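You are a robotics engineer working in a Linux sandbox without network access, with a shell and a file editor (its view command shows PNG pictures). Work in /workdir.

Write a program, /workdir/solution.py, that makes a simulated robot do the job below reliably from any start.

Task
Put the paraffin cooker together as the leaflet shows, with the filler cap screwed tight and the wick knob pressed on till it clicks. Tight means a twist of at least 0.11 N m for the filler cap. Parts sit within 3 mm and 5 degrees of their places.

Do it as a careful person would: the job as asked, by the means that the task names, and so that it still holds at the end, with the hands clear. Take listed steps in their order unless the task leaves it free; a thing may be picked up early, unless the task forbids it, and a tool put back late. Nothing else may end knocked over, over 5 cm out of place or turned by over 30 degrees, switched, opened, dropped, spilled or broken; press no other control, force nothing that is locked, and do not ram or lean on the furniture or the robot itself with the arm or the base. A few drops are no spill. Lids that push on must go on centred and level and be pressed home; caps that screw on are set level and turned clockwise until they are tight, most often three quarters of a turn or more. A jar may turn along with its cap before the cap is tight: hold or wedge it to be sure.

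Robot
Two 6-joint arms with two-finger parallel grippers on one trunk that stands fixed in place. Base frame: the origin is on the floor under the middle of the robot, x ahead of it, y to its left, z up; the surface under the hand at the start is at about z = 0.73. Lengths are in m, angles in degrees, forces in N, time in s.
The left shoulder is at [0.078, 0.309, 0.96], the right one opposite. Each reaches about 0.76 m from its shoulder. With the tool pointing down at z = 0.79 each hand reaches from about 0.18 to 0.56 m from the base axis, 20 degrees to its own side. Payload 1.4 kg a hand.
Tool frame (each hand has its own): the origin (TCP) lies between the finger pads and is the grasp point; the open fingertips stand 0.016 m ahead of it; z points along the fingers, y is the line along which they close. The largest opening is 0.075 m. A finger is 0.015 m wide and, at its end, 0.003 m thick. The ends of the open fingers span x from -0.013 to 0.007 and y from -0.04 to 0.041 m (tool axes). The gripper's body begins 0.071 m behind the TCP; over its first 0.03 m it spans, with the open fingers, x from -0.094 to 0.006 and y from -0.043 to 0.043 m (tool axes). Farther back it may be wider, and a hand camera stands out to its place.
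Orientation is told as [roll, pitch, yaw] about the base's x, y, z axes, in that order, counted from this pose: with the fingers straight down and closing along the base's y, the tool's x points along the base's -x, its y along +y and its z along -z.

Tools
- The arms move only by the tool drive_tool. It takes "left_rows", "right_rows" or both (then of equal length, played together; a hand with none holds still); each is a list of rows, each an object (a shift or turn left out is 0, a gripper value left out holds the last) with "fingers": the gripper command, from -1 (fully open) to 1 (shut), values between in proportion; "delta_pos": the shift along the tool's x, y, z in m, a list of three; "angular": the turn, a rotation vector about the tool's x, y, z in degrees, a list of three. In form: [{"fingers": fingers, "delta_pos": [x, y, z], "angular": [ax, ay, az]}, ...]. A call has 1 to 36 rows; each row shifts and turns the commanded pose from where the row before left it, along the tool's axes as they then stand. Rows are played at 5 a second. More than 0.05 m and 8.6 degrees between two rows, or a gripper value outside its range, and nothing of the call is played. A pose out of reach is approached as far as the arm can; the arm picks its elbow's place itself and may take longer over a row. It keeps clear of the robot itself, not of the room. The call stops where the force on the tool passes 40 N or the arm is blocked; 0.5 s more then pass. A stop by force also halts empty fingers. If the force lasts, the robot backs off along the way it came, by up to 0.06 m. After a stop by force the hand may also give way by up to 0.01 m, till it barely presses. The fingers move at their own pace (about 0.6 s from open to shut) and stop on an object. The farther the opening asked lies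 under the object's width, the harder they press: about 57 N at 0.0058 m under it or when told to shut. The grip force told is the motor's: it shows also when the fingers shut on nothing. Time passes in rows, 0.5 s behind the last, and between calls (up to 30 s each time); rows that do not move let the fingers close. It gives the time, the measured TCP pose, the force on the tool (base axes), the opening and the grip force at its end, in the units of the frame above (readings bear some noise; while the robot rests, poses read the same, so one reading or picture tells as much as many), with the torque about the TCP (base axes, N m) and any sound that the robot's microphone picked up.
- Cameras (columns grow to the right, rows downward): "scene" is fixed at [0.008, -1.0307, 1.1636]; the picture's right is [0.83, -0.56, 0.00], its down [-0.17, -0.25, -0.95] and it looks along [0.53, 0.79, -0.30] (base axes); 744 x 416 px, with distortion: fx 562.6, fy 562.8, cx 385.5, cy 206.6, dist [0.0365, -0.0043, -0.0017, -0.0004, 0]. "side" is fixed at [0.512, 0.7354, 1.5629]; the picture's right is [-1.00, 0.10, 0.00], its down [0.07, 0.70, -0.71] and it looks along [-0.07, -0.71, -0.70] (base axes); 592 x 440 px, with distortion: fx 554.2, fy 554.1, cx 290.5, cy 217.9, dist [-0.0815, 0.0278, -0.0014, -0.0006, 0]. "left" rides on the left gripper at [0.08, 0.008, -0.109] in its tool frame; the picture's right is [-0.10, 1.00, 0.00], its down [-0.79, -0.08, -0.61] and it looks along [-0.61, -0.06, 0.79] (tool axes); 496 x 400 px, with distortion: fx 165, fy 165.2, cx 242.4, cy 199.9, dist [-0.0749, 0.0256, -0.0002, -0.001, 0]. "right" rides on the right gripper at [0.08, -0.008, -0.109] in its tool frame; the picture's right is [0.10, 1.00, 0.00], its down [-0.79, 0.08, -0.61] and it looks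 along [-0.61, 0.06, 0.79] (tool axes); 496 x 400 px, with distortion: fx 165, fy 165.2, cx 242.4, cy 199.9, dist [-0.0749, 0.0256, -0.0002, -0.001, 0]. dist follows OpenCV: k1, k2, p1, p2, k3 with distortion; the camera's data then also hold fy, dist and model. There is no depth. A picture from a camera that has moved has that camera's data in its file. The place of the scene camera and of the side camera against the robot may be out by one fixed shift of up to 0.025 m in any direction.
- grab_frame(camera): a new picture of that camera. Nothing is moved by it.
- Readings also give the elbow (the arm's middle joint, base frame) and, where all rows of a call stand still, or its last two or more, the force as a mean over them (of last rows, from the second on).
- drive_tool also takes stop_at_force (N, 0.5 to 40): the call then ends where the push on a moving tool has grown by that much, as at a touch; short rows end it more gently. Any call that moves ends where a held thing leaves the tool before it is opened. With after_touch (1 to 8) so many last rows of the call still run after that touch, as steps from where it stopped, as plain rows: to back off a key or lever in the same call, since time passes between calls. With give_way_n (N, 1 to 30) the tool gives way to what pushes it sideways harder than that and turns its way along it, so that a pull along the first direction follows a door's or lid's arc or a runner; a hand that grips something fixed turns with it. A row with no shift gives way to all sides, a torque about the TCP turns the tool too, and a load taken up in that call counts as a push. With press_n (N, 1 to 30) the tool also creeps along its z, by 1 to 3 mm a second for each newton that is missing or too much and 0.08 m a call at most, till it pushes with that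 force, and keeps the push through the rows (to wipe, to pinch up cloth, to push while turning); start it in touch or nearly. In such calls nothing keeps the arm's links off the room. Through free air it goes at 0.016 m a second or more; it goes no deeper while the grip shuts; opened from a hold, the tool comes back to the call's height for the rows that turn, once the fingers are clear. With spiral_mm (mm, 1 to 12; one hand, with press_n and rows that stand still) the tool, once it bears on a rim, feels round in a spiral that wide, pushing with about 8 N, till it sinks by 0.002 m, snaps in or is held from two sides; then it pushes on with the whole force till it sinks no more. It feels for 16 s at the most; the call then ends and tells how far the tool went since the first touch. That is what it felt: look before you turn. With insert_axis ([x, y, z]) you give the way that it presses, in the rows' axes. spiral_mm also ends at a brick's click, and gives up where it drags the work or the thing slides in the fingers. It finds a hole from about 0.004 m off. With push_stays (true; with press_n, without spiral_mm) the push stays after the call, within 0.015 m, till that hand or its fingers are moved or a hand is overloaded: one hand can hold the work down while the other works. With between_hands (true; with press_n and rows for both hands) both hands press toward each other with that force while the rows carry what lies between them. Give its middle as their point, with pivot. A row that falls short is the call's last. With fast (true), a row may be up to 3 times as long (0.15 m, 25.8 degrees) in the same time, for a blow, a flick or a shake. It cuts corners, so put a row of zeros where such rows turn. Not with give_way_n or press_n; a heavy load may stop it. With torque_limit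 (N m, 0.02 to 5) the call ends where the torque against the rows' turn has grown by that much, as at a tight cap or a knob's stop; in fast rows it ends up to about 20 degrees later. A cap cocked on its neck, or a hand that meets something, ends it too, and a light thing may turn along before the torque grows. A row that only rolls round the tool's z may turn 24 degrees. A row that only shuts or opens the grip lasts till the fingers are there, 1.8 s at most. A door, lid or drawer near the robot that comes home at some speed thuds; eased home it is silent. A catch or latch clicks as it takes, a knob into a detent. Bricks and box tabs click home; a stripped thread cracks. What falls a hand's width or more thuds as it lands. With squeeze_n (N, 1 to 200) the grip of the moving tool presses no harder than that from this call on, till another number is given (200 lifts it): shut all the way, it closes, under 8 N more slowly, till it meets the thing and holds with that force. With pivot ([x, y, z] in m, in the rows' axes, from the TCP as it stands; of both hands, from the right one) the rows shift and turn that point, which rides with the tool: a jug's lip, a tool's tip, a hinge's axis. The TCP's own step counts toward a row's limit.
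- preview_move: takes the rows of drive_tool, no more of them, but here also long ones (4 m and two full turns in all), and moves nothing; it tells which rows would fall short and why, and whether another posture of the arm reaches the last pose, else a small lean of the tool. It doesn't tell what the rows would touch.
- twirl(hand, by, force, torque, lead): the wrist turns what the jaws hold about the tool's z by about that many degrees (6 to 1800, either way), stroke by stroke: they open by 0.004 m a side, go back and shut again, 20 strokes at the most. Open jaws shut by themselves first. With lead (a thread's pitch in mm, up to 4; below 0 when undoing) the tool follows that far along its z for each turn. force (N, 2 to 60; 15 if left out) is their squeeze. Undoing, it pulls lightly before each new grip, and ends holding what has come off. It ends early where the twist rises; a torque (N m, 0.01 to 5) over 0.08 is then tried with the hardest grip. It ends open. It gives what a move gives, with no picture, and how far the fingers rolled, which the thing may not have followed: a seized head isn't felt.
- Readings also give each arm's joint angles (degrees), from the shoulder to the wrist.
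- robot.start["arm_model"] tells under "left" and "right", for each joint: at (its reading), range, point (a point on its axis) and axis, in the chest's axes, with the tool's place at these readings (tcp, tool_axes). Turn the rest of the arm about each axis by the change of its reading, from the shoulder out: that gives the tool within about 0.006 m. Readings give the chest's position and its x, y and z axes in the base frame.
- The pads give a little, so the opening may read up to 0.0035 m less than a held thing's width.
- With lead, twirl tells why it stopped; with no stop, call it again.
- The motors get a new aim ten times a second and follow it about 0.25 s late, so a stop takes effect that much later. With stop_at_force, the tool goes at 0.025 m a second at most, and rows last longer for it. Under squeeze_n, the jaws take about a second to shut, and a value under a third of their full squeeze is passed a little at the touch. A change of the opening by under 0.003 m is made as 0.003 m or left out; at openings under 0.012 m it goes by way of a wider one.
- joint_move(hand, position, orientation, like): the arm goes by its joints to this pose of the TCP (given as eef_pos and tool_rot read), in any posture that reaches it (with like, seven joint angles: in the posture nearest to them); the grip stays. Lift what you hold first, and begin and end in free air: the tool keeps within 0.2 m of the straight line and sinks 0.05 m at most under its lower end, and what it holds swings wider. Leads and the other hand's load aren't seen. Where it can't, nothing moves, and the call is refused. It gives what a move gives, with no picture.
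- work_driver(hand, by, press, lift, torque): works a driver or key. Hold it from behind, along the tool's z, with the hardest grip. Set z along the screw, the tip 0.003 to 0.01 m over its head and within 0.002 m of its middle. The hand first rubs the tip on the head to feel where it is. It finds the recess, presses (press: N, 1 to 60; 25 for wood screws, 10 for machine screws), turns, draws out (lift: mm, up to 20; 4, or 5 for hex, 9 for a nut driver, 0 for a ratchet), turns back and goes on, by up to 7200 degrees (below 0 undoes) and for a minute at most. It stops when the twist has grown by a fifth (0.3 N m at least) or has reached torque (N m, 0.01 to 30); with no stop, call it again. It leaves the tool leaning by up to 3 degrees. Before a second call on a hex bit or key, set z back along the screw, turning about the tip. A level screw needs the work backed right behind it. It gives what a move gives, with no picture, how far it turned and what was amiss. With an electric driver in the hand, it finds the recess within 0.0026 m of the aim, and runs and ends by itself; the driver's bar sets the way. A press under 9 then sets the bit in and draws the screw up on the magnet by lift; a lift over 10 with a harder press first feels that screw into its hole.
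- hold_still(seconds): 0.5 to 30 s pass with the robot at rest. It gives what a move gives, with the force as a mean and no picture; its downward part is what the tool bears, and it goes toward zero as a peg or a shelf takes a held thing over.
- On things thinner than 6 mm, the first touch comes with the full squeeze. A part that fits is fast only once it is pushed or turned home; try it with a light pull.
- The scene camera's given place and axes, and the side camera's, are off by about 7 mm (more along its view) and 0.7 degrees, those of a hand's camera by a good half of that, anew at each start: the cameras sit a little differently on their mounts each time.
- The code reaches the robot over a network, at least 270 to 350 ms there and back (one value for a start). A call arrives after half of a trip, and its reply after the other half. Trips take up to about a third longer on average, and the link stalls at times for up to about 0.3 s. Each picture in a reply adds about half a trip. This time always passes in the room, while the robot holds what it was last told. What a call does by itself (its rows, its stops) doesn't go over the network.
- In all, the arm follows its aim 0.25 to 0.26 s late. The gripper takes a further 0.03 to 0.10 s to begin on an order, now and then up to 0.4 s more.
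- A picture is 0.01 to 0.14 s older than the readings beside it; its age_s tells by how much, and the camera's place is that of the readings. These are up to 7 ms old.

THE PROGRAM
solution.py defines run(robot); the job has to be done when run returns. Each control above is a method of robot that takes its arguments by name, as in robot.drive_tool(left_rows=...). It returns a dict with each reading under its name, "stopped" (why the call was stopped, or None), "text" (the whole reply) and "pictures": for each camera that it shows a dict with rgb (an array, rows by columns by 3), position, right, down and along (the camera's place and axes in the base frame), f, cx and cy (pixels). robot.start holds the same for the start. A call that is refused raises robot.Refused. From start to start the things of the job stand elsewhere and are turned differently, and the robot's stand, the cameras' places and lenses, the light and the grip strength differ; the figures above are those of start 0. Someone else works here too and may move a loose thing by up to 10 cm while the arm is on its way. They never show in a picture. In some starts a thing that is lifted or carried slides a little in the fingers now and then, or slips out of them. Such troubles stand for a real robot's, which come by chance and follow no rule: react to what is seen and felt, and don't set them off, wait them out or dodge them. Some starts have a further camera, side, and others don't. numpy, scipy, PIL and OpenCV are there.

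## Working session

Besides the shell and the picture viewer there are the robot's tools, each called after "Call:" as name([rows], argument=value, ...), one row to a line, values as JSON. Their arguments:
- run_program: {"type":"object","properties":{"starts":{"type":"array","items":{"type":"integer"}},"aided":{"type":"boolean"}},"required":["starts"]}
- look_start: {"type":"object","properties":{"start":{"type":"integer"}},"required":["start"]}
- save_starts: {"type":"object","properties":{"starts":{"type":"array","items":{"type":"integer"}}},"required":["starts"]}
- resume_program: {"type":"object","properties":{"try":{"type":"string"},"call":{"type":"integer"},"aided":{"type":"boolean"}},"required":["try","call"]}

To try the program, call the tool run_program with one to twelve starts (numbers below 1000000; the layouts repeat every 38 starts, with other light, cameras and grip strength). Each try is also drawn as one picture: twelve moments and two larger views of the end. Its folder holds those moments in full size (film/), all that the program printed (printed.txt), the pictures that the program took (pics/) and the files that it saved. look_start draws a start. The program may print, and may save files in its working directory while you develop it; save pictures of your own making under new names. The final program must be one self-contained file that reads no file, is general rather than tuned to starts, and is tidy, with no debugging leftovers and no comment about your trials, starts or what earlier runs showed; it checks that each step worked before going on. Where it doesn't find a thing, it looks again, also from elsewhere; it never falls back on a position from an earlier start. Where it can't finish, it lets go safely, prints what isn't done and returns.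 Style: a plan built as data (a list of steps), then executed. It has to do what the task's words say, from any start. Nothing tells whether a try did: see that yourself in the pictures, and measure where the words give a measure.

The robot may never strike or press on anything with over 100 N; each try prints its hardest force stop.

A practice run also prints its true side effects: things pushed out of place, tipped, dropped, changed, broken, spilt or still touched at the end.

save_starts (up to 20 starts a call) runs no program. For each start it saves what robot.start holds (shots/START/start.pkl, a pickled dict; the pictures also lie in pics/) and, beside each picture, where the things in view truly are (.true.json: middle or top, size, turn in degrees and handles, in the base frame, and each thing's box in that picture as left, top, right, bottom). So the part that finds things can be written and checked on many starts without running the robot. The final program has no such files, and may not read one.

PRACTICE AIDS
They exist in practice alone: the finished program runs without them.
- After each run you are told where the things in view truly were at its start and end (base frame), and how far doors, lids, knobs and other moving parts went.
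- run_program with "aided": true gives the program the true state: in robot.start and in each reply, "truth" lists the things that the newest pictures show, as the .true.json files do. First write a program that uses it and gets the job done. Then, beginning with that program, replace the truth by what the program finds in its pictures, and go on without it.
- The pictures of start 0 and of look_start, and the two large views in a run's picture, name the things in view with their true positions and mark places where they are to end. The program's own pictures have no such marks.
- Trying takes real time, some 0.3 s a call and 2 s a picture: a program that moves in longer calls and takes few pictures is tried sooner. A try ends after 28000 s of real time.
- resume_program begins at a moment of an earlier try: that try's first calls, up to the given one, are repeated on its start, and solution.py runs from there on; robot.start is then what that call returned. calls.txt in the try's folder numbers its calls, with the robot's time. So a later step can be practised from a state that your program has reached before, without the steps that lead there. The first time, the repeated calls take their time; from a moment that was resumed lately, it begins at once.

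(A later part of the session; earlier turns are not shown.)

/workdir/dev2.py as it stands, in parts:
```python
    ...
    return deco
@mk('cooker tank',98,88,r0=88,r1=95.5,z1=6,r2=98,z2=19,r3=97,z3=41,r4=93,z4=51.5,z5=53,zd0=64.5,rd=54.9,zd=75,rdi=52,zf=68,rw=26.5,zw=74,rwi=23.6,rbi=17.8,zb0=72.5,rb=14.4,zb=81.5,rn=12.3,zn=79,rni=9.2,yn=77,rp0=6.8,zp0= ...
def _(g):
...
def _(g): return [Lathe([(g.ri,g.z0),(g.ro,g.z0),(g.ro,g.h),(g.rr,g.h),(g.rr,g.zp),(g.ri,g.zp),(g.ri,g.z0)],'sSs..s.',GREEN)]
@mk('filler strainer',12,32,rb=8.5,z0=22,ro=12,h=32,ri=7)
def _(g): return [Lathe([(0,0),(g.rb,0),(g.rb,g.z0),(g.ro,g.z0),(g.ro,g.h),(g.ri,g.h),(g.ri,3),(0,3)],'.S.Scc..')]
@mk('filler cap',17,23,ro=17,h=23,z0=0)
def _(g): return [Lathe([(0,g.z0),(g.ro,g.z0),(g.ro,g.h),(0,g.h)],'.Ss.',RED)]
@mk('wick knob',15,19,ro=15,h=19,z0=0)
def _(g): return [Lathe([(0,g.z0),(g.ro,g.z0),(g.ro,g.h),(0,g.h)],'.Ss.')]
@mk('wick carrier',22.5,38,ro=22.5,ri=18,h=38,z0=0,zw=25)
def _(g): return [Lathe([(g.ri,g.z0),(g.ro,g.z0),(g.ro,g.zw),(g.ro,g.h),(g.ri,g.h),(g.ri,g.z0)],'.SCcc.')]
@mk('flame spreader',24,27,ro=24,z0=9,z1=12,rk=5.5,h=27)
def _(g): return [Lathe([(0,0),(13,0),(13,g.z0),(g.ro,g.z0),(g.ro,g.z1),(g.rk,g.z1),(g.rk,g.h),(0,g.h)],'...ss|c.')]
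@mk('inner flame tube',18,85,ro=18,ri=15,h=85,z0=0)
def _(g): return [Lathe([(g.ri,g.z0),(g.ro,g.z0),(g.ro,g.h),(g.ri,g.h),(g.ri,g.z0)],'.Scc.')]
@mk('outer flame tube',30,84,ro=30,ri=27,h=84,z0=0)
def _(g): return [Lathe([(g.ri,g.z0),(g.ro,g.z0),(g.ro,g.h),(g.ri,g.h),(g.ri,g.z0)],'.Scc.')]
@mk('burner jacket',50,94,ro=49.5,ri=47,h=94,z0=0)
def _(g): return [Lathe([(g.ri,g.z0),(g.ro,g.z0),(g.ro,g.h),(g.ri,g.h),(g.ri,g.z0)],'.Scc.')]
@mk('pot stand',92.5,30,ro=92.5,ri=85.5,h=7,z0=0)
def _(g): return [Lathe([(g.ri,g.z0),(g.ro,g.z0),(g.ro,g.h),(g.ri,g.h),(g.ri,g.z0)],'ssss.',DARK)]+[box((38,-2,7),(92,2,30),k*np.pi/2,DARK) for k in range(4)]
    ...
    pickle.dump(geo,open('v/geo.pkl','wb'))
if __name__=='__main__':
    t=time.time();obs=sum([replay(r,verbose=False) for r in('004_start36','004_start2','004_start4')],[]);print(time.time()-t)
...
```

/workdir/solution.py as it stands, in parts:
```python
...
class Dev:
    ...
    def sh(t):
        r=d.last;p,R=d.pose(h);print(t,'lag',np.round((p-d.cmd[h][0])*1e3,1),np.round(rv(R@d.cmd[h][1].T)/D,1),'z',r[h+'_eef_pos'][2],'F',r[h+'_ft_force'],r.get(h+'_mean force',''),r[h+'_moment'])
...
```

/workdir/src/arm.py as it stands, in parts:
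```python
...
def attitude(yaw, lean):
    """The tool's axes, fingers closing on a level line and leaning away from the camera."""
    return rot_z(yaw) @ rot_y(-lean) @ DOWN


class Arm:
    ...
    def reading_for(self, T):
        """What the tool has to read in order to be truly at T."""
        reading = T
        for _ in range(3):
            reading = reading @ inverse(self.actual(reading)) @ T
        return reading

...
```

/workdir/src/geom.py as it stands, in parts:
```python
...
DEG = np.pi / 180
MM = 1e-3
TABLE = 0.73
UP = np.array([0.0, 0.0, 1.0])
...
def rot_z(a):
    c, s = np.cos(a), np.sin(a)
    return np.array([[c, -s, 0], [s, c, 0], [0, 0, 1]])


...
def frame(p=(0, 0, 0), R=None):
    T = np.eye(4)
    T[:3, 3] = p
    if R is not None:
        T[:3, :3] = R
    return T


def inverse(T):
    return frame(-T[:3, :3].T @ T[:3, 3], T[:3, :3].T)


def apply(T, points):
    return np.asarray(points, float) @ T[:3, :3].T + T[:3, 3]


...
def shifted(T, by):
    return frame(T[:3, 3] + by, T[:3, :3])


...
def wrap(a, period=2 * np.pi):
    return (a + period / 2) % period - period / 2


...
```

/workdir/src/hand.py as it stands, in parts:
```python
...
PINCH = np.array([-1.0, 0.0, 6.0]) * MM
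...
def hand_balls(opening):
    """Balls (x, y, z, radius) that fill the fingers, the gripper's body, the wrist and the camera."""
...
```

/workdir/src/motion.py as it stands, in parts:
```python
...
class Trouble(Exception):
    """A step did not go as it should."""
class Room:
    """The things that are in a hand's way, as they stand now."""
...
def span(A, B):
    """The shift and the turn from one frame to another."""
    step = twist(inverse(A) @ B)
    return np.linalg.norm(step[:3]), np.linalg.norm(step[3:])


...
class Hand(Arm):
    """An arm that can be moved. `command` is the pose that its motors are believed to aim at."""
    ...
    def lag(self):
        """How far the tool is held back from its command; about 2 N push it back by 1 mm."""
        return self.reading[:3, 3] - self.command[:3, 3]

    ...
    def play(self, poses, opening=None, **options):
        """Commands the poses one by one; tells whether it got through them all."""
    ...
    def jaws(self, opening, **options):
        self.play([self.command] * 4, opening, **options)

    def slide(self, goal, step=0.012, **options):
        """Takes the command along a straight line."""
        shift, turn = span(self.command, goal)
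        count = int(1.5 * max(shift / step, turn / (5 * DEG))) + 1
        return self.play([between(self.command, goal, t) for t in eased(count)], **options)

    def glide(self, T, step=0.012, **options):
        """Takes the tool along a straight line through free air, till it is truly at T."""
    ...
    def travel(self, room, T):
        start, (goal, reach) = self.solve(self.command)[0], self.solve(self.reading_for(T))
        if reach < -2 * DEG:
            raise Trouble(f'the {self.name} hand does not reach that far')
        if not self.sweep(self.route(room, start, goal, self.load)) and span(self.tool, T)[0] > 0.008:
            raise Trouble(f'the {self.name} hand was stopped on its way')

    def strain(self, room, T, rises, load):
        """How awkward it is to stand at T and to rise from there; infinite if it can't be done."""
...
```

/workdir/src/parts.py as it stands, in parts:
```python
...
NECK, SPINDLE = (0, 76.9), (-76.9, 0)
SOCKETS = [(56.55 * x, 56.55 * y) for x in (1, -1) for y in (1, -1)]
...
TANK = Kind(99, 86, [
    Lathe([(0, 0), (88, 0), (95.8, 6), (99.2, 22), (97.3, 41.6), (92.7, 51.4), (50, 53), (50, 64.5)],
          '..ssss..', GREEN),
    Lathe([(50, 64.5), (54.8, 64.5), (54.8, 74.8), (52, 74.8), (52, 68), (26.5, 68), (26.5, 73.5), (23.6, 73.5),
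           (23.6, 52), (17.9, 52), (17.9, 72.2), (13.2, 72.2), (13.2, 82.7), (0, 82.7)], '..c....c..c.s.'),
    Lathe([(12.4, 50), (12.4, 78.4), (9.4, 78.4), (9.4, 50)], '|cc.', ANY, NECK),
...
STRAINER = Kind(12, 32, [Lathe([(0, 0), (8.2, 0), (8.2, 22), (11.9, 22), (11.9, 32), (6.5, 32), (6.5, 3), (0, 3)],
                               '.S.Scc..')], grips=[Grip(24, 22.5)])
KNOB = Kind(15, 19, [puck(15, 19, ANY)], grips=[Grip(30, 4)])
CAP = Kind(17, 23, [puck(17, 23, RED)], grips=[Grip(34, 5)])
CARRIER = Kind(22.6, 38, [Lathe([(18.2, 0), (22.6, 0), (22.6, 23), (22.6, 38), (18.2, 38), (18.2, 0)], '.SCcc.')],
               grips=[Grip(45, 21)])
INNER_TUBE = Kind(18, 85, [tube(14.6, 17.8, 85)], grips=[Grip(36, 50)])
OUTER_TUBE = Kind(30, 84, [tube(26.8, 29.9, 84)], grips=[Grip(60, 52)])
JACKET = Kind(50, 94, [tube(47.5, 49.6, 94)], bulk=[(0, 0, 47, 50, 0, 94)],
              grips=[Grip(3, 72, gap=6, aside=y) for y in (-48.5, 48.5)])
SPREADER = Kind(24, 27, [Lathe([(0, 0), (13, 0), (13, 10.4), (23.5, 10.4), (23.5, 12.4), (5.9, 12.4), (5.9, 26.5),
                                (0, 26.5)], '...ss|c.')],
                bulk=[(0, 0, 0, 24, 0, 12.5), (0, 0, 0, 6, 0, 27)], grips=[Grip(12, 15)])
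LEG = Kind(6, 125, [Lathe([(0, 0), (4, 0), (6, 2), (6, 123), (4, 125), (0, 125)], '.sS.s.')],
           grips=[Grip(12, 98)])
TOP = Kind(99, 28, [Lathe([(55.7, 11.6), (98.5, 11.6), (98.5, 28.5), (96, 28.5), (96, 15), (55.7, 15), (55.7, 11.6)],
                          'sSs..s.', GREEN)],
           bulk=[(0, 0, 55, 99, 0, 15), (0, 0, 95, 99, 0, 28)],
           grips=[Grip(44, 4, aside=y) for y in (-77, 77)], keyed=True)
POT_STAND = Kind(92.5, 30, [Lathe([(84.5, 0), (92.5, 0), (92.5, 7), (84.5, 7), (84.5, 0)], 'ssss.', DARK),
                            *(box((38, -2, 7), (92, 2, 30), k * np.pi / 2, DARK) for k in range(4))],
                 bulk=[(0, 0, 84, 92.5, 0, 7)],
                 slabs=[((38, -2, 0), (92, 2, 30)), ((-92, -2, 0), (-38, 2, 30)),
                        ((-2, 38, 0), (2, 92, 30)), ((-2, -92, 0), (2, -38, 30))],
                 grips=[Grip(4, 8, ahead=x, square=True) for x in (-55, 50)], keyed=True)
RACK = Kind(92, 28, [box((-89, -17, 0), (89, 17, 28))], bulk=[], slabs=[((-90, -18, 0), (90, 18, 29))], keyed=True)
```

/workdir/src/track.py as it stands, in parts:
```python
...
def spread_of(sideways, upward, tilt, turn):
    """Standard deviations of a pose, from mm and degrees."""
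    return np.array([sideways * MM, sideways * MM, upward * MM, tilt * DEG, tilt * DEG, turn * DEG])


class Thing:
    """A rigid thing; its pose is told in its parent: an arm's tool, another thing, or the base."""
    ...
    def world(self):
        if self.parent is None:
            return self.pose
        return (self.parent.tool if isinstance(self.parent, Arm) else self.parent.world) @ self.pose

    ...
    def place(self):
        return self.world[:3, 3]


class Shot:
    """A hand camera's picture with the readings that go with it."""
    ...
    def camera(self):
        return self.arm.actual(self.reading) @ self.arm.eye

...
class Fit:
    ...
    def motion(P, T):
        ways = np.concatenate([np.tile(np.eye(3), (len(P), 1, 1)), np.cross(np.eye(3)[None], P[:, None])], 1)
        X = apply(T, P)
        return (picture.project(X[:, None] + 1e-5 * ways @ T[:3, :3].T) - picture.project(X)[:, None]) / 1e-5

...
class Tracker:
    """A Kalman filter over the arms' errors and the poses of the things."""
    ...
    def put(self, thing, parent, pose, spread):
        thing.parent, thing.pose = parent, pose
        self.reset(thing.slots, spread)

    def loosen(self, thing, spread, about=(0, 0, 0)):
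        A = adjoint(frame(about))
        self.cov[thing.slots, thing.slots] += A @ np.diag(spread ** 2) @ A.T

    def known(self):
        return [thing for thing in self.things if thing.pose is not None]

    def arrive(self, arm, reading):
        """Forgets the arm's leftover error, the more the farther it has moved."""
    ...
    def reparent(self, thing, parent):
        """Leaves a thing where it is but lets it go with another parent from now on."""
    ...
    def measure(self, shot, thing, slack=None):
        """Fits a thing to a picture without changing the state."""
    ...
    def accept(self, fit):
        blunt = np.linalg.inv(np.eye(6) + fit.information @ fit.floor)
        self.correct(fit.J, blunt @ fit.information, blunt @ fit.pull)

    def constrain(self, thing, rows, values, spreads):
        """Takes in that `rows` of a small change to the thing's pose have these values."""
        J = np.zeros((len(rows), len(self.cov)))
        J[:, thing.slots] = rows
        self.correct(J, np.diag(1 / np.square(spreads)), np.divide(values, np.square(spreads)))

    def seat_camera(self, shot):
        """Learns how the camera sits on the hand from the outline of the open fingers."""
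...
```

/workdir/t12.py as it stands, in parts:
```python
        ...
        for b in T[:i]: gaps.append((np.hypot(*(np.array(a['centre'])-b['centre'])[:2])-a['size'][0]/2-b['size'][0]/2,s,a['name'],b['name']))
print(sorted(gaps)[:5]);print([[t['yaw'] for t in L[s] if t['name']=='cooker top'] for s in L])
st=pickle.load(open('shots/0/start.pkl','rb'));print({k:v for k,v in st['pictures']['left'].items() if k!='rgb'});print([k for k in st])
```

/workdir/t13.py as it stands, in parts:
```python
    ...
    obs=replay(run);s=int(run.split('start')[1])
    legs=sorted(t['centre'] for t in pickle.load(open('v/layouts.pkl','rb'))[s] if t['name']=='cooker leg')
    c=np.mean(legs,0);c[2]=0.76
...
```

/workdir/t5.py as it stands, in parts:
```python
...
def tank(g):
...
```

```bash
cd /workdir; cat > src/work.py <<'E'
# --------------------------------------------------------------------------- the plan

class Step:
    """One part and its place on the tank, in mm.

    The part's foot clears everything at `over`, meets its seat's rim at `mouth` and ends at `seat`.
    """

    def __init__(self, name, kind, at, over, mouth, seat, fasten=None):
        self.name, self.kind, self.fasten = name, kind, fasten
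        self.at = np.array([*at, 0]) * MM
        self.over, self.mouth, self.seat = over * MM, mouth * MM, seat * MM


MIDDLE = (0, 0)
PLAN = [
    Step('filler strainer', STRAINER, NECK, over=79, mouth=78.4, seat=56.4),
    Step('wick knob', KNOB, SPINDLE, over=86, mouth=86, seat=71, fasten='click'),
    Step('filler cap', CAP, NECK, over=89, mouth=88.4, seat=68, fasten='screw'),
    Step('wick carrier', CARRIER, MIDDLE, over=83, mouth=73.5, seat=55),
    Step('inner flame tube', INNER_TUBE, MIDDLE, over=98, mouth=93, seat=72),
    Step('outer flame tube', OUTER_TUBE, MIDDLE, over=158, mouth=73.5, seat=68),
    Step('burner jacket', JACKET, MIDDLE, over=158, mouth=74.8, seat=68),
    Step('flame spreader', SPREADER, MIDDLE, over=163, mouth=157, seat=147),
    *(Step(f'leg {i + 1}', LEG, at, over=80, mouth=75, seat=55) for i, at in enumerate(SOCKETS)),
    Step('cooker top', TOP, MIDDLE, over=183, mouth=180, seat=168),
    Step('pot stand', POT_STAND, MIDDLE, over=198, mouth=196, seat=183),
]

LEANS = np.array([0, 10, 20, 28, 35, 42, 48, 54]) * DEG
YAWS = np.arange(24) * 15 * DEG


def heading(T):
    return np.arctan2(T[1, 0], T[0, 0])


class Way:
    """Which hand takes a part, and how."""

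    def __init__(self, cost, hand=None, grip=None, lean=0.0, yaw=0.0):
        self.cost, self.hand, self.grip, self.lean, self.yaw = cost, hand, grip, lean, yaw

    def tool(self, part):
        return self.grip.tool(part.place, self.yaw + (heading(part.world) if part.kind.keyed else 0), self.lean)


class Assembly:
    def __init__(self, robot):
        self.robot = robot
        self.hands = [Hand(robot, 'left'), Hand(robot, 'right')]
        self.tank, self.rack = Thing('tank', TANK), Thing('leg rack', RACK)
        self.parts = {step.name: Thing(step.name, step.kind) for step in PLAN}
        self.tracker = Tracker(self.hands, [self.tank, self.rack, *self.parts.values()])

    def room(self, *but):
        return Room([t for t in self.tracker.known() if t not in but and not isinstance(t.parent, Hand)])

    # ----- looking

    def shoot(self, hand):
        shot = hand.shoot()
        self.tracker.arrive(hand, shot.reading)
        return shot

    def follow(self, shot, thing):
        """Takes in where a picture shows a thing; tells whether it is there."""
        fit = self.tracker.measure(shot, thing)
        good = fit.count >= 15 and fit.quality > 0.35 and fit.surprise < 5
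        if good:
            self.tracker.accept(fit)
        return good

    def look(self, hand, *wanted):
        shot = self.shoot(hand)
        seen = [self.follow(shot, thing) for thing in wanted]
        for thing in self.tracker.known():
            if thing not in wanted and thing.parent is None and thing.kind is not RACK:
                if np.linalg.norm(thing.place - shot.camera[:3, 3]) < 0.36:
                    self.follow(shot, thing)
        return all(seen)

    # ----- choosing

    def ways(self, part, goal, rise):
        """The ways of taking a part and setting it down at the frame `goal`, the easiest first."""
        kind, room, found = part.kind, self.room(part), []
        lift = kind.height + 0.015
        for hand in self.hands:
            for grip in kind.grips:
                yaws = YAWS[::6] if grip.square else YAWS
                load = hand_balls(grip.opening)
                for lean in LEANS:
                    def strains(T, rises):
                        turn = heading(T) if kind.keyed else 0
                        return np.array([hand.strain(room, grip.tool(T[:3, 3], turn + yaw, lean), rises, load)
                                         for yaw in yaws])

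                    taking = strains(part.world, (0, lift - grip.tip))
                    if np.isfinite(taking).any():
                        setting = strains(goal, (0, rise))
                        classes = len(yaws) // 4 if kind.keyed else 1
                        total = taking + np.resize(setting.reshape(-1, classes).min(0), len(yaws))
                        found.append(Way(total.min() + 1.5 * (lean - 0.15) ** 2, hand, grip, lean,
                                         yaws[total.argmin()]))
        return sorted((way for way in found if np.isfinite(way.cost)), key=lambda way: way.cost)

    def park(self, hand):
        T = frame(hand.base + (0.2, 0.17 * hand.side, 0.04), attitude(0.5 * hand.side, 20 * DEG))
        if span(hand.tool, T)[0] > 0.03:
            hand.travel(self.room(), T)

    def other(self, hand):
        return self.hands[hand is self.hands[0]]

    # ----- taking

    def take(self, part, way):
        hand, grip = way.hand, way.grip
        above = (part.kind.height - grip.tip + 0.015) * UP
        self.park(self.other(hand))
        hand.jaws(grip.opening)
        hand.travel(self.room(), shifted(way.tool(part), above))
        if not self.look(hand, part):
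            raise Trouble(f'the {part.name} is not where it was')
        hand.glide(shifted(way.tool(part), above))
        if not hand.glide(way.tool(part), stop_at_force=12):
            raise Trouble(f'the fingers met something on the way down to the {part.name}')
        self.look(hand, part)
        hand.glide(way.tool(part))
        hand.jaws(0.0)
        if abs(hand.opening - grip.width) > 0.004:
            raise Trouble(f'the fingers missed the {part.name}')
        self.tracker.reparent(part, hand)
        hand.held = part
        self.centre_in_hand(part, grip)
        hand.glide(shifted(hand.tool, 0.012 * UP), step=0.005)

    def centre_in_hand(self, part, grip):
        """The fingers have pushed the part to their middle."""
        back = inverse(part.pose)
        pinch, across = apply(back, PINCH), back[:3, 1]
        self.tracker.loosen(part, spread_of(0.4, 0.3, 0.7, 0.7), pinch)
        self.tracker.cov[part.slots, part.slots][:3, :3] += np.outer(across, across) * 0.002 ** 2
        axis = pinch[2] * UP
        off = apply(part.pose, axis)[1] + grip.offset[1]
        self.tracker.constrain(part, [np.r_[across, np.cross(axis, across)]], [-off], [0.0005])

    # ----- setting

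    def upright(self, hand, goal, turn):
        """The tool's frame that stands the held part at `goal`, turned by so much."""
        return goal @ frame(R=rot_z(turn)) @ inverse(hand.held.pose)

    def best_turn(self, hand, goal, rise, opening):
        turns = YAWS[::6] if hand.held.kind.keyed else YAWS
        room, load = self.room(), hand_balls(opening)
        strains = [hand.strain(room, self.upright(hand, goal, turn), (0, rise), load) for turn in turns]
        if not np.isfinite(min(strains)):
            raise Trouble(f'the {hand.name} hand cannot bring the {hand.held.name} there')
        return turns[np.argmin(strains)]

    def height(self, part):
        return (inverse(self.tank.world) @ part.world)[2, 3]

    def bring(self, hand, step, grip):
        part = hand.held
        top = step.over + 0.012
        turn = self.best_turn(hand, self.tank.world @ frame(step.at + step.seat * UP), top - step.seat,
                              grip.width + 0.008)

        def aim(height):
            return self.upright(hand, self.tank.world @ frame(step.at + height * UP), turn)

        hand.travel(self.room(), aim(top))
        self.look(hand, self.tank, part)
        hand.glide(aim(top))
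        hand.glide(aim(step.mouth + 0.005), step=0.005)
        self.look(hand, self.tank, part)
        return aim

    def onward(self, hand, T, step=0.002, **options):
        return hand.slide(hand.command @ inverse(hand.reading) @ hand.reading_for(T), step, **options)

    def let_go(self, hand, grip, parent):
        part = hand.held
        hand.glide(hand.tool)
        hand.jaws(grip.width + 0.008)
        self.tracker.reparent(part, parent)
        hand.held = None
        hand.glide(shifted(hand.tool, (part.kind.height - grip.tip + 0.015) * UP), step=0.006)


E
cat > src/devlog.py <<'E'
import pickle, time, sys, traceback
np.set_printoptions(precision=1, suppress=True, linewidth=200)
OUT = open('out.txt', 'w', buffering=1); SHOTS = []; CALLS = [0]; STATE = {}
def log(*a): print(f'[{CALLS[0]}]', *a, file=OUT)
def _wrap(cls, name, after=None, before=None):
    f = getattr(cls, name)
    def g(self, *a, **k):
        if before: before(self, *a, **k)
        r = f(self, *a, **k)
        if after: after(self, r, *a, **k)
        return r
    setattr(cls, name, g)
class Counted:
    def __init__(s, r): s._r = r; s.start = r.start; s.Refused = r.Refused; s.last = r.start
    def __getattr__(s, n):
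        f = getattr(s._r, n)
        def g(*a, **k):
            CALLS[0] += 1; r = f(*a, **k); s.last = r
            if 'time' in r: STATE['t'] = r['time']
            if 'truth' in r: STATE['truth'] = r['truth']
            odd = [l for l in r['text'].split('\n') if not (l.startswith(('left_', 'right_', 'chest', 'time')) or 'joints allow' in l)]
            if odd and n != 'grab_frame': log('   SAYS', ' | '.join(odd)[:400])
            return r
        return g
def _shot(self, shot, hand):
    SHOTS.append(dict(n=CALLS[0], hand=hand.name, shot=shot, fits=[])); STATE['job'] = self
    STATE['snap'] = SHOTS[-1]
def snapshot(job):
    if SHOTS and 'shot' in SHOTS[-1]:
        e = SHOTS[-1]; sh = e.pop('shot'); p = sh.picture
        e.update(rgb=p.rgb.astype('u1'), focal=p.focal, centre=p.centre, dist=p.dist, told=p.told, cam=sh.camera, reading=sh.reading, opening=sh.arm.opening, eye=sh.arm.eye,
                 things={t.name: t.world for t in job.tracker.known()}, errors=sh.arm.errors.copy())
        if e['fits']: log('   look', e['n'], e['hand'], ' '.join(e['fits']))
_wrap(Assembly, 'shoot', after=_shot, before=lambda s, h: snapshot(s))
_wrap(Hand, 'play', before=lambda s, *a, **k: 'job' in STATE and snapshot(STATE['job']))
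def _meas(self, fit, shot, thing, slack=None):
    if SHOTS and fit.count >= 10:
        SHOTS[-1]['fits'].append(f"{thing.name.split()[0][:5] if 'tube' in thing.name else thing.name.split()[-1][:5]}{'~' if slack is not None else ''}:{fit.count}/{fit.quality:.2f}/{fit.surprise:.1f}")
_wrap(Tracker, 'measure', after=_meas)
def rel(job, part, at=None):
    T = inverse(job.tank.world) @ part.world
    return f"{(T[:3,3]-(0 if at is None else at))/MM} tilt {T[:2,2]/DEG}"
def dump():
    if 'job' in STATE: snapshot(STATE['job'])
    pickle.dump(SHOTS, open('shots.pkl', 'wb'))
E
cat > src/x1.py <<'E'
SURVEY = [(0.27, 0.40, 0.97, 15, 12), (0.42, 0.36, 0.96, 10, 35), (0.30, 0.20, 0.96, -20, 15), (0.42, 0.14, 0.95, 0, 35), (0.36, 0.05, 0.94, -60, 20), (0.33, 0.0, 0.95, 10, 15)]
def aided_setup(job, robot):
    T = robot.start['truth']; legs = sorted({tuple(t['centre']) for t in T if t['name'] == 'cooker leg'})
    def pose(t): return frame(t['centre'][:2] + [TABLE], rot_z((t['yaw'] + 90) * DEG))
    for t in T:
        th = job.tank if t['name'] == 'cooker tank' else job.parts.get(t['name'])
        if th: job.tracker.put(th, None, pose(t), spread_of(.6, .1, .05, .5))
    job.tracker.put(job.rack, None, frame([np.mean(legs, 0)[0], legs[0][1], TABLE]), spread_of(.6, .1, .05, .5))
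    for i, c in enumerate(legs): job.tracker.put(job.parts[f'leg {i+1}'], None, frame([c[0], c[1], .736]), spread_of(.6, .1, .5, .5))
    for h in job.hands:
        log('seat', job.tracker.seat_camera(Shot(h, robot.start['pictures'][h.name])), h.errors[16:19] / MM)
    for h in job.hands:
        job.park(job.other(h))
        for x, y, z, yaw, lean in SURVEY:
            h.travel(job.room(), frame((x, y * h.side, z), attitude(yaw * h.side * DEG, lean * DEG)))
            job.look(h, job.tank, job.parts['cooker top'])
        log(h.name, h.errors[:6] / DEG, h.errors[6:9] / MM, h.errors[9:12] / DEG, h.errors[16:19] / MM)
def state(job, hand, step, tag):
    log(tag, rel(job, hand.held, step.at), 'lag', hand.lag / MM, 'F', hand.force, 'M', np.round(hand.moment, 2).tolist(), 'open', hand.opening)
def run(robot):
    robot = Counted(robot); job = Assembly(robot); t0 = time.time()
    try:
        aided_setup(job, robot)
        for step in PLAN:
            part = job.parts[step.name]
            try:
                ways = job.ways(part, job.tank.world @ frame(step.at + step.seat * UP), step.over + .012 - step.seat)
                if not ways: log('NO WAY', step.name); continue
                w = ways[0]; hand = w.hand
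                log('==', step.name, hand.name, 'lean', round(w.lean / DEG), 'yaw', round(wrap(w.yaw) / DEG), 'cost', round(w.cost, 2), 't', STATE.get('t'), 'real', round(time.time() - t0))
                job.take(part, w); log('held', part.pose[:3, 3] / MM, hand.opening)
                job.look(hand, part); log('held', part.pose[:3, 3] / MM)
                aim = job.bring(hand, step, w.grip); state(job, hand, step, 'over')
                job.onward(hand, aim(step.mouth + .002)); state(job, hand, step, 'near')
                hand.slide(shifted(hand.command, -.008 * UP), .002); state(job, hand, step, 'in6')
                if hand.lag[2] > .003:
                    job.look(hand, job.tank, part); state(job, hand, step, 'blocked')
                    hand.play([hand.command] * 4, press_n=9, spiral_mm=4, insert_axis=(-hand.tool[2, :3]).tolist()); state(job, hand, step, 'spiral')
                hand.slide(shifted(hand.command, (step.seat - .012 - job.height(part)) * UP), .003, stop_at_force=10); state(job, hand, step, 'down')
                if step.fasten:
                    for i in range(6 if step.fasten == 'click' else 2):
                        hand.slide(shifted(hand.command, -.003 * UP), .002); state(job, hand, step, 'push')
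                        if 'click' in hand.heard: break
                job.tracker.loosen(job.tank, spread_of(1, 0, 0, 1)); job.tracker.loosen(part, spread_of(1, 1, 1, 1))
                job.look(hand, job.tank, part); state(job, hand, step, 'seen')
                step.seat = job.height(part)
                job.let_go(hand, w.grip, job.tank)
                job.tracker.loosen(part, spread_of(1, 1, 1, 1)); job.look(hand, job.tank, part); log('left', rel(job, part, step.at))
                tr = {t['name']: t for t in STATE['truth']}
                if step.name in tr and 'cooker tank' in tr: log('truth', tr[step.name], tr['cooker tank']['centre'], job.tank.place / MM)
            except Trouble as e:
                log('TROUBLE', e)
                if hand.held: break
                hand.jaws(w.grip.opening); hand.glide(shifted(hand.tool, .05 * UP))
        for h in job.hands: job.park(h)
    except Exception: log(traceback.format_exc())
    dump()
E
cat > build.sh <<'E'
#!/bin/bash
# build.sh [dev tails...]
cd /workdir/src; M="geom.py shape.py view.py hand.py parts.py arm.py track.py motion.py"
[ -f find.py ] && M="$M find.py"
M="$M work.py"
for f in "$@"; do M="$M $f.py"; done
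cat $M > ../solution.py; python3 -m py_compile ../solution.py
E
chmod +x build.sh; ./build.sh devlog x1
cat > fake.py <<'E'
"""A kinematic stand-in for the robot, to test planning offline."""
import pickle,time
exec(open('/workdir/solution.py').read().split('import pickle, time, sys')[0])
LAY=pickle.load(open('/workdir/v/layouts.pkl','rb'))
class Fake:
    Refused=Exception
    def __init__(s,start): s.start=pickle.load(open(f'/workdir/shots/{start}/start.pkl','rb'))
def setup(start):
    job=Assembly(Fake(start));T=LAY[start];legs=sorted({tuple(t['centre']) for t in T if t['name']=='cooker leg'})
    for t in T:
        th=job.tank if t['name']=='cooker tank' else job.parts.get(t['name'])
        if th: job.tracker.put(th,None,frame(t['centre'][:2]+[TABLE],rot_z((t['yaw']+90)*DEG)),spread_of(.6,.1,.05,.5))
    job.tracker.put(job.rack,None,frame([np.mean(legs,0)[0],legs[0][1],TABLE]),spread_of(.6,.1,.05,.5))
    for i,c in enumerate(legs): job.tracker.put(job.parts[f'leg {i+1}'],None,frame([c[0],c[1],.736]),spread_of(.6,.1,.5,.5))
    return job
if __name__=='__main__':
    import sys
    for s in map(int,sys.argv[1:]):
        job=setup(s);t=time.time();o=[]
        for step in PLAN:
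            part=job.parts[step.name];W=job.ways(part,job.tank.world@frame(step.at+step.seat*UP),step.over+.012-step.seat)
            o.append(f'{W[0].hand.name[0]}{W[0].lean/DEG:.0f}/{W[0].cost:.1f}' if W else '--')
            job.tracker.put(part,job.tank,frame(step.at+step.seat*UP),spread_of(1,1,1,1))
        print(s,job.tank.place[:2],' '.join(f'{x:8s}' for x in o),round(time.time()-t))
E
python3 fake.py $(seq 0 18) > v/a.txt & python3 fake.py $(seq 19 37) > v/b.txt; wait; cat v/a.txt v/b.txt
```

```text
0 [ 0.512 -0.084] l35/2.7  l28/3.0  r35/3.0  r42/7.9  r28/1.7  r28/2.0  r35/3.2  r35/3.3  l48/3.1  l54/4.3  l35/2.3  l48/3.1  l48/3.5  r35/3.2  4
1 [ 0.487 -0.1  ] r28/2.5  l42/4.3  l28/3.3  l42/8.1  r28/1.7  r28/1.9  r28/3.2  r20/3.3  l42/2.9  l54/3.9  l35/2.1  l42/3.0  l42/3.4  r28/2.8  5
2 [ 0.421 -0.006] l10/2.5  l20/2.5  l28/3.5  r42/8.0  r20/1.8  r28/1.9  r28/3.0  r20/3.3  l28/2.3  l35/2.2  l28/1.9  l28/2.5  l28/2.8  r20/2.9  5
3 [ 0.473 -0.129] l28/2.7  r28/2.5  l35/3.1  r42/7.9  r20/1.6  r28/1.8  r28/3.1  r54/5.4  l48/3.0  l54/4.9  l35/2.3  l48/3.2  l42/3.4  r28/2.8  4
4 [ 0.376 -0.189] r20/2.4  r35/3.1  r20/2.5  l42/8.2  r10/1.8  r10/1.6  r20/2.8  r10/3.1  r35/2.5  r42/2.8  l35/2.1  l48/3.2  r20/2.7  r20/2.5  6
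5 [ 0.5   -0.147] r20/2.6  --       r35/3.0  r42/7.8  r20/1.6  r28/2.0  r28/3.0  r20/3.4  l48/3.3  --       l42/2.3  l54/3.3  r42/3.3  r28/2.8  5
6 [ 0.307 -0.109] l20/2.2  l0/2.9   l0/3.5   r35/7.9  r10/1.6  r10/1.8  r20/2.7  r20/3.0  l20/2.3  l35/2.3  l28/1.8  l28/2.3  l28/2.8  r20/2.5  6
7 [ 0.449 -0.004] l20/2.3  l42/5.7  l10/2.6  r42/8.0  r42/2.3  r28/1.9  r35/3.2  r28/3.4  l35/2.5  l42/2.3  l28/2.0  l35/2.6  l28/2.9  r28/3.0  4
8 [ 0.444 -0.038] l20/2.4  l35/2.8  l42/4.4  l35/8.3  r20/1.7  r20/1.9  r28/3.1  r28/3.2  l35/2.6  l42/2.5  l28/2.0  l35/2.6  l28/3.0  r20/2.9  4
9 [0.483 0.001] l20/2.5  l20/2.5  l20/2.7  r42/7.9  r28/1.8  r35/2.1  r35/3.3  r28/3.7  l35/2.6  l42/2.5  l28/2.0  l35/2.7  l28/2.9  r28/3.1  4
10 [ 0.462 -0.092] l28/2.6  --       r28/2.6  r42/7.9  r20/1.9  r20/1.9  r28/3.0  r20/3.2  l42/2.8  l48/3.3  l35/2.1  l42/2.8  l35/3.2  r20/2.8  4
11 [ 0.461 -0.14 ] l28/2.6  r28/2.5  r28/2.9  r42/7.8  r20/1.6  r20/2.1  r28/3.1  r20/3.1  l42/2.9  r54/3.9  l35/2.1  l48/3.1  r35/3.1  r20/2.7  4
12 [ 0.386 -0.146] r10/2.4  l28/3.3  r28/2.6  r35/8.0  r20/1.5  r20/1.6  r20/2.8  r10/3.1  l35/2.6  l48/3.2  l28/1.9  l42/2.9  r28/2.8  r20/2.6  5
13 [ 0.512 -0.139] r28/2.6  r35/2.7  l42/3.4  r35/7.9  r28/1.7  r28/1.9  r28/3.2  r28/3.2  l54/3.2  --       l42/2.4  l54/3.5  r48/3.6  r28/2.8  3
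14 [ 0.489 -0.073] l28/2.5  --       l28/3.1  l35/8.3  r42/2.2  r28/1.9  r54/4.0  r28/3.2  l42/2.8  l54/3.5  l35/2.2  l42/3.0  l42/3.3  r28/2.9  2
15 [ 0.522 -0.145] l35/3.0  r35/2.8  --       r42/7.8  r28/1.7  r28/1.9  r35/3.2  r28/3.3  l54/3.4  --       l42/2.4  l54/3.5  r42/3.3  r28/2.9  3
16 [ 0.542 -0.148] l48/3.4  r48/3.3  r35/3.0  r42/8.1  r28/1.7  r28/2.1  r35/3.3  r35/3.3  l54/4.3  --       l42/2.6  l54/3.5  r42/3.3  r28/2.9  3
17 [ 0.472 -0.045] l28/2.4  l20/2.6  l42/7.8  l35/8.1  r20/1.7  r28/2.0  r35/3.3  r28/3.4  l35/2.6  l48/2.8  l28/2.0  l35/2.7  l35/3.1  r28/2.9  3
18 [ 0.41  -0.206] l48/3.5  r20/2.3  l35/3.2  r42/8.0  r10/1.5  r20/1.6  r20/2.9  r20/3.0  r42/2.7  r48/3.1  l35/2.2  l54/3.4  r35/3.0  r20/2.6  4
19 [ 0.484 -0.147] r28/2.6  l35/3.8  l35/3.3  r42/8.0  r20/1.6  r20/1.9  r28/3.0  r28/3.1  l48/3.0  --       l35/2.3  l54/3.3  r35/3.2  r28/2.8  5
20 [ 0.466 -0.134] r35/2.9  r20/2.3  l28/3.2  r35/8.1  r20/1.8  r20/1.8  r28/3.0  r28/3.1  l48/2.9  l54/4.8  l35/2.2  l48/3.1  r35/3.2  r20/2.7  5
21 [ 0.543 -0.106] l35/3.2  r28/2.5  r42/3.2  r35/8.0  r28/1.8  r35/2.1  r42/3.4  r28/3.4  l54/3.4  --       l42/2.4  l54/3.3  r42/3.6  r28/2.9  4
22 [0.467 0.009] l42/3.2  l20/2.5  --       r42/7.9  l28/1.7  r28/2.2  r35/3.2  r35/3.6  l35/2.5  l42/2.4  l28/2.0  l35/2.6  l28/2.9  r28/3.0  2
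23 [ 0.537 -0.084] r35/3.1  r42/3.2  r48/3.4  r42/7.9  r35/1.8  r35/2.3  r35/3.4  r35/3.4  --       l48/3.0  l54/3.3  l42/2.3  l48/3.5  r28/3.0  2
24 [ 0.482 -0.035] l28/2.5  l42/4.0  l20/2.8  l35/8.3  r28/1.7  r28/2.1  r35/3.3  r28/3.4  l42/2.7  l48/2.9  l28/2.0  l35/2.7  l35/3.1  r28/2.9  4
25 [ 0.422 -0.145] l48/4.0  r28/2.5  r20/2.5  r35/8.2  r20/1.5  r20/1.7  r28/3.1  r20/3.1  l42/2.8  l54/3.6  l28/2.0  l42/3.0  r28/2.9  r20/2.6  5
26 [ 0.47 -0.2 ] r42/3.0  l48/3.8  r20/2.6  r35/8.2  r35/1.9  r20/1.7  r20/2.9  r20/3.2  r48/3.1  r54/3.8  l42/2.4  l54/3.7  r28/3.0  r28/2.8  4
27 [0.505 0.004] r28/2.5  l42/3.0  l35/3.5  r42/8.0  r28/2.0  r42/2.2  r35/3.4  r42/3.6  l35/2.4  l28/2.0  l48/2.9  l42/2.9  l35/3.0  r35/3.2  4
28 [ 0.467 -0.057] l10/3.5  l20/2.6  r28/2.7  r35/7.9  r20/1.7  r28/2.0  r35/3.2  r28/3.2  l35/2.7  l48/2.9  l28/2.0  l42/2.8  l35/3.0  r28/2.9  4
29 [ 0.417 -0.103] r10/2.5  r20/2.3  r20/2.5  r42/7.9  r10/1.5  r20/1.7  r20/2.9  r10/3.2  l35/2.5  l48/2.8  l28/1.9  l35/2.7  l35/3.0  r20/2.7  5
30 [ 0.43  -0.056] l35/3.4  l20/2.6  l10/2.7  l42/7.9  r20/1.5  r20/1.8  r28/3.0  r28/3.1  l35/2.4  l42/2.4  l28/1.9  l35/2.6  l28/2.9  r20/2.7  4
31 [ 0.479 -0.132] r20/2.4  l42/4.1  r35/3.0  r42/7.8  r35/2.0  r20/1.9  r48/3.8  r20/3.2  l48/3.0  l54/6.5  l35/2.2  l48/3.1  r35/3.2  r20/2.7  3
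32 [ 0.43  -0.047] l20/2.3  r20/2.5  r20/2.6  r42/7.9  r10/1.9  r20/1.9  r28/3.0  r20/3.3  l35/2.4  l42/2.4  l28/1.9  l35/2.6  l28/2.9  r20/2.8  5
33 [ 0.422 -0.054] l0/3.3   r28/2.6  l42/3.1  r35/7.8  r20/1.5  r20/2.1  r28/2.9  r10/3.4  l35/2.4  l42/2.4  l28/1.9  l35/2.6  l28/3.0  r20/2.7  4
34 [ 0.288 -0.042] l0/2.7   r28/2.8  l0/2.6   r35/7.9  l28/1.8  r10/2.1  r20/2.8  r10/3.1  l20/1.7  l20/2.1  l20/2.0  l28/1.9  l20/2.7  r20/2.6  5
35 [ 0.458 -0.091] l20/2.5  l20/2.8  r28/2.6  r35/7.9  r20/1.6  r28/1.8  r28/3.2  r28/3.1  l42/2.7  l48/3.2  l35/2.1  l42/2.8  l35/3.1  r20/2.8  3
36 [ 0.384 -0.058] l28/2.5  l10/2.7  l0/2.8   l48/9.5  r10/1.5  r10/2.0  r20/2.8  r10/3.3  l28/2.3  l35/2.2  l28/1.8  l28/2.4  l28/2.8  r20/2.7  4
37 [ 0.372 -0.195] r28/2.6  r10/2.2  r20/2.5  r35/7.9  r0/1.9   r10/1.6  r28/3.0  r10/3.0  r35/2.5  r42/2.9  l35/2.1  l48/3.1  r28/2.8  r20/2.5  5
```

Call:
run_program(starts=[32,2], aided=true)

```text
start 32: the program ran to its end; ended at 181 s after 102 calls; force stops 0; side effects: ps wick is still touched; picture: runs/006_start32/film.png
truly, at the start (base frame, m): cooker tank middle [0.43, -0.047, 0.773], turned -87.0 degrees; wick carrier middle [0.343, 0.131, 0.749], turned 127.0 degrees; inner flame tube middle [0.255, -0.357, 0.772], turned -80.0 degrees; outer flame tube middle [0.268, -0.447, 0.772], turned -2.0 degrees; burner jacket middle [0.437, -0.43, 0.777], turned -92.0 degrees; flame spreader middle [0.3, -0.212, 0.744], turned -134.0 degrees; filler strainer middle [0.329, 0.234, 0.746], turned -141.0 degrees; cooker leg middle [0.41, 0.335, 0.798], turned -90.0 degrees; cooker leg middle [0.455, 0.335, 0.798], turned -90.0 degrees; cooker leg middle [0.5, 0.335, 0.798], turned -90.0 degrees; cooker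 leg middle [0.545, 0.335, 0.798], turned -90.0 degrees; cooker top middle [0.487, 0.183, 0.744], turned -90.0 degrees; pot stand middle [0.492, -0.267, 0.745], turned -90.0 degrees; filler cap middle [0.266, -0.069, 0.741], turned -46.0 degrees; wick knob middle [0.258, 0.051, 0.739], turned -46.0 degrees; blue mailer right inner wall middle [0.357, 0.535, 0.731], turned to 0.0 degrees (shut 90.0, open 0.0)
truly, at the end (base frame, m): cooker tank middle [0.431, -0.047, 0.773], turned -87.0 degrees; wick carrier middle [0.26, -0.467, 0.984], turned 54.0 degrees; inner flame tube middle [0.255, -0.357, 0.772], turned -80.0 degrees; outer flame tube middle [0.268, -0.447, 0.772], turned -2.0 degrees; burner jacket middle [0.437, -0.43, 0.777], turned -92.0 degrees; flame spreader middle [0.3, -0.212, 0.744], turned -134.0 degrees; filler strainer middle [0.361, 0.28, 0.746], turned -144.0 degrees; cooker leg middle [0.41, 0.335, 0.798], turned -90.0 degrees; cooker leg middle [0.455, 0.335, 0.798], turned -90.0 degrees; cooker leg middle [0.5, 0.335, 0.798], turned -90.0 degrees; cooker leg middle [0.545, 0.335, 0.798], turned -90.0 degrees; cooker top middle [0.487, 0.183, 0.744], turned -90.0 degrees; pot stand middle [0.492, -0.267, 0.745], turned -90.0 degrees; filler cap middle [0.427, 0.03, 0.816], turned -34.0 degrees; wick knob middle [0.354, -0.051, 0.81], turned -103.0 degrees; blue mailer right inner wall middle [0.357, 0.535, 0.731], turned to 0.0 degrees (shut 90.0, open 0.0)
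truly, parts that move: blue mailer right inner wall turns from 90 (shut) to 0 (open) degrees: 0 at the start, 0 to 0 on the way, 0 at the end

start 2: the program ran to its end; ended at 226 s after 123 calls; force stops 0; side effects: ps wick is still touched; picture: runs/006_start2/film.png
truly, at the start (base frame, m): cooker tank middle [0.421, -0.006, 0.773], turned -87.0 degrees; wick carrier middle [0.311, 0.181, 0.749], turned 94.0 degrees; inner flame tube middle [0.259, -0.189, 0.772], turned -84.0 degrees; outer flame tube middle [0.263, -0.062, 0.772], turned 161.0 degrees; burner jacket middle [0.463, -0.379, 0.777], turned 177.0 degrees; flame spreader middle [0.323, -0.333, 0.744], turned -140.0 degrees; filler strainer middle [0.28, 0.235, 0.746], turned 80.0 degrees; cooker leg middle [0.41, 0.385, 0.798], turned -90.0 degrees; cooker leg middle [0.455, 0.385, 0.798], turned -90.0 degrees; cooker leg middle [0.5, 0.385, 0.798], turned -90.0 degrees; cooker leg middle [0.545, 0.385, 0.798], turned -90.0 degrees; cooker top middle [0.456, 0.225, 0.744], turned -91.0 degrees; pot stand middle [0.492, -0.217, 0.745], turned -90.0 degrees; filler cap middle [0.613, 0.421, 0.741], turned -100.0 degrees; wick knob middle [0.339, 0.447, 0.739], turned -74.0 degrees; candle pack middle [0.472, 0.498, 0.748], turned 0.0 degrees
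truly, at the end (base frame, m): cooker tank middle [0.421, -0.005, 0.773], turned -87.0 degrees; wick carrier middle [0.262, -0.47, 0.979], turned 22.0 degrees; inner flame tube middle [0.259, -0.189, 0.772], turned -84.0 degrees; outer flame tube middle [0.263, -0.062, 0.772], turned 161.0 degrees; burner jacket middle [0.463, -0.379, 0.777], turned 177.0 degrees; flame spreader middle [0.323, -0.333, 0.744], turned -140.0 degrees; filler strainer middle [0.416, 0.072, 0.802], turned 108.0 degrees; cooker leg middle [0.41, 0.385, 0.798], turned -90.0 degrees; cooker leg middle [0.455, 0.385, 0.798], turned -90.0 degrees; cooker leg middle [0.5, 0.385, 0.798], turned -90.0 degrees; cooker leg middle [0.545, 0.385, 0.798], turned -90.0 degrees; cooker top middle [0.456, 0.225, 0.744], turned -91.0 degrees; pot stand middle [0.492, -0.217, 0.745], turned -90.0 degrees; filler cap middle [0.417, 0.072, 0.816], turned -177.0 degrees; wick knob middle [0.344, -0.009, 0.81], turned -103.0 degrees; blue mailer right inner wall middle [0.357, 0.585, 0.731], turned to 0.0 degrees (shut 90.0, open 0.0)
truly, parts that move: blue mailer right inner wall turns from 90 (shut) to 0 (open) degrees: 0 at the start, 0 to 0 on the way, 0 at the end
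```

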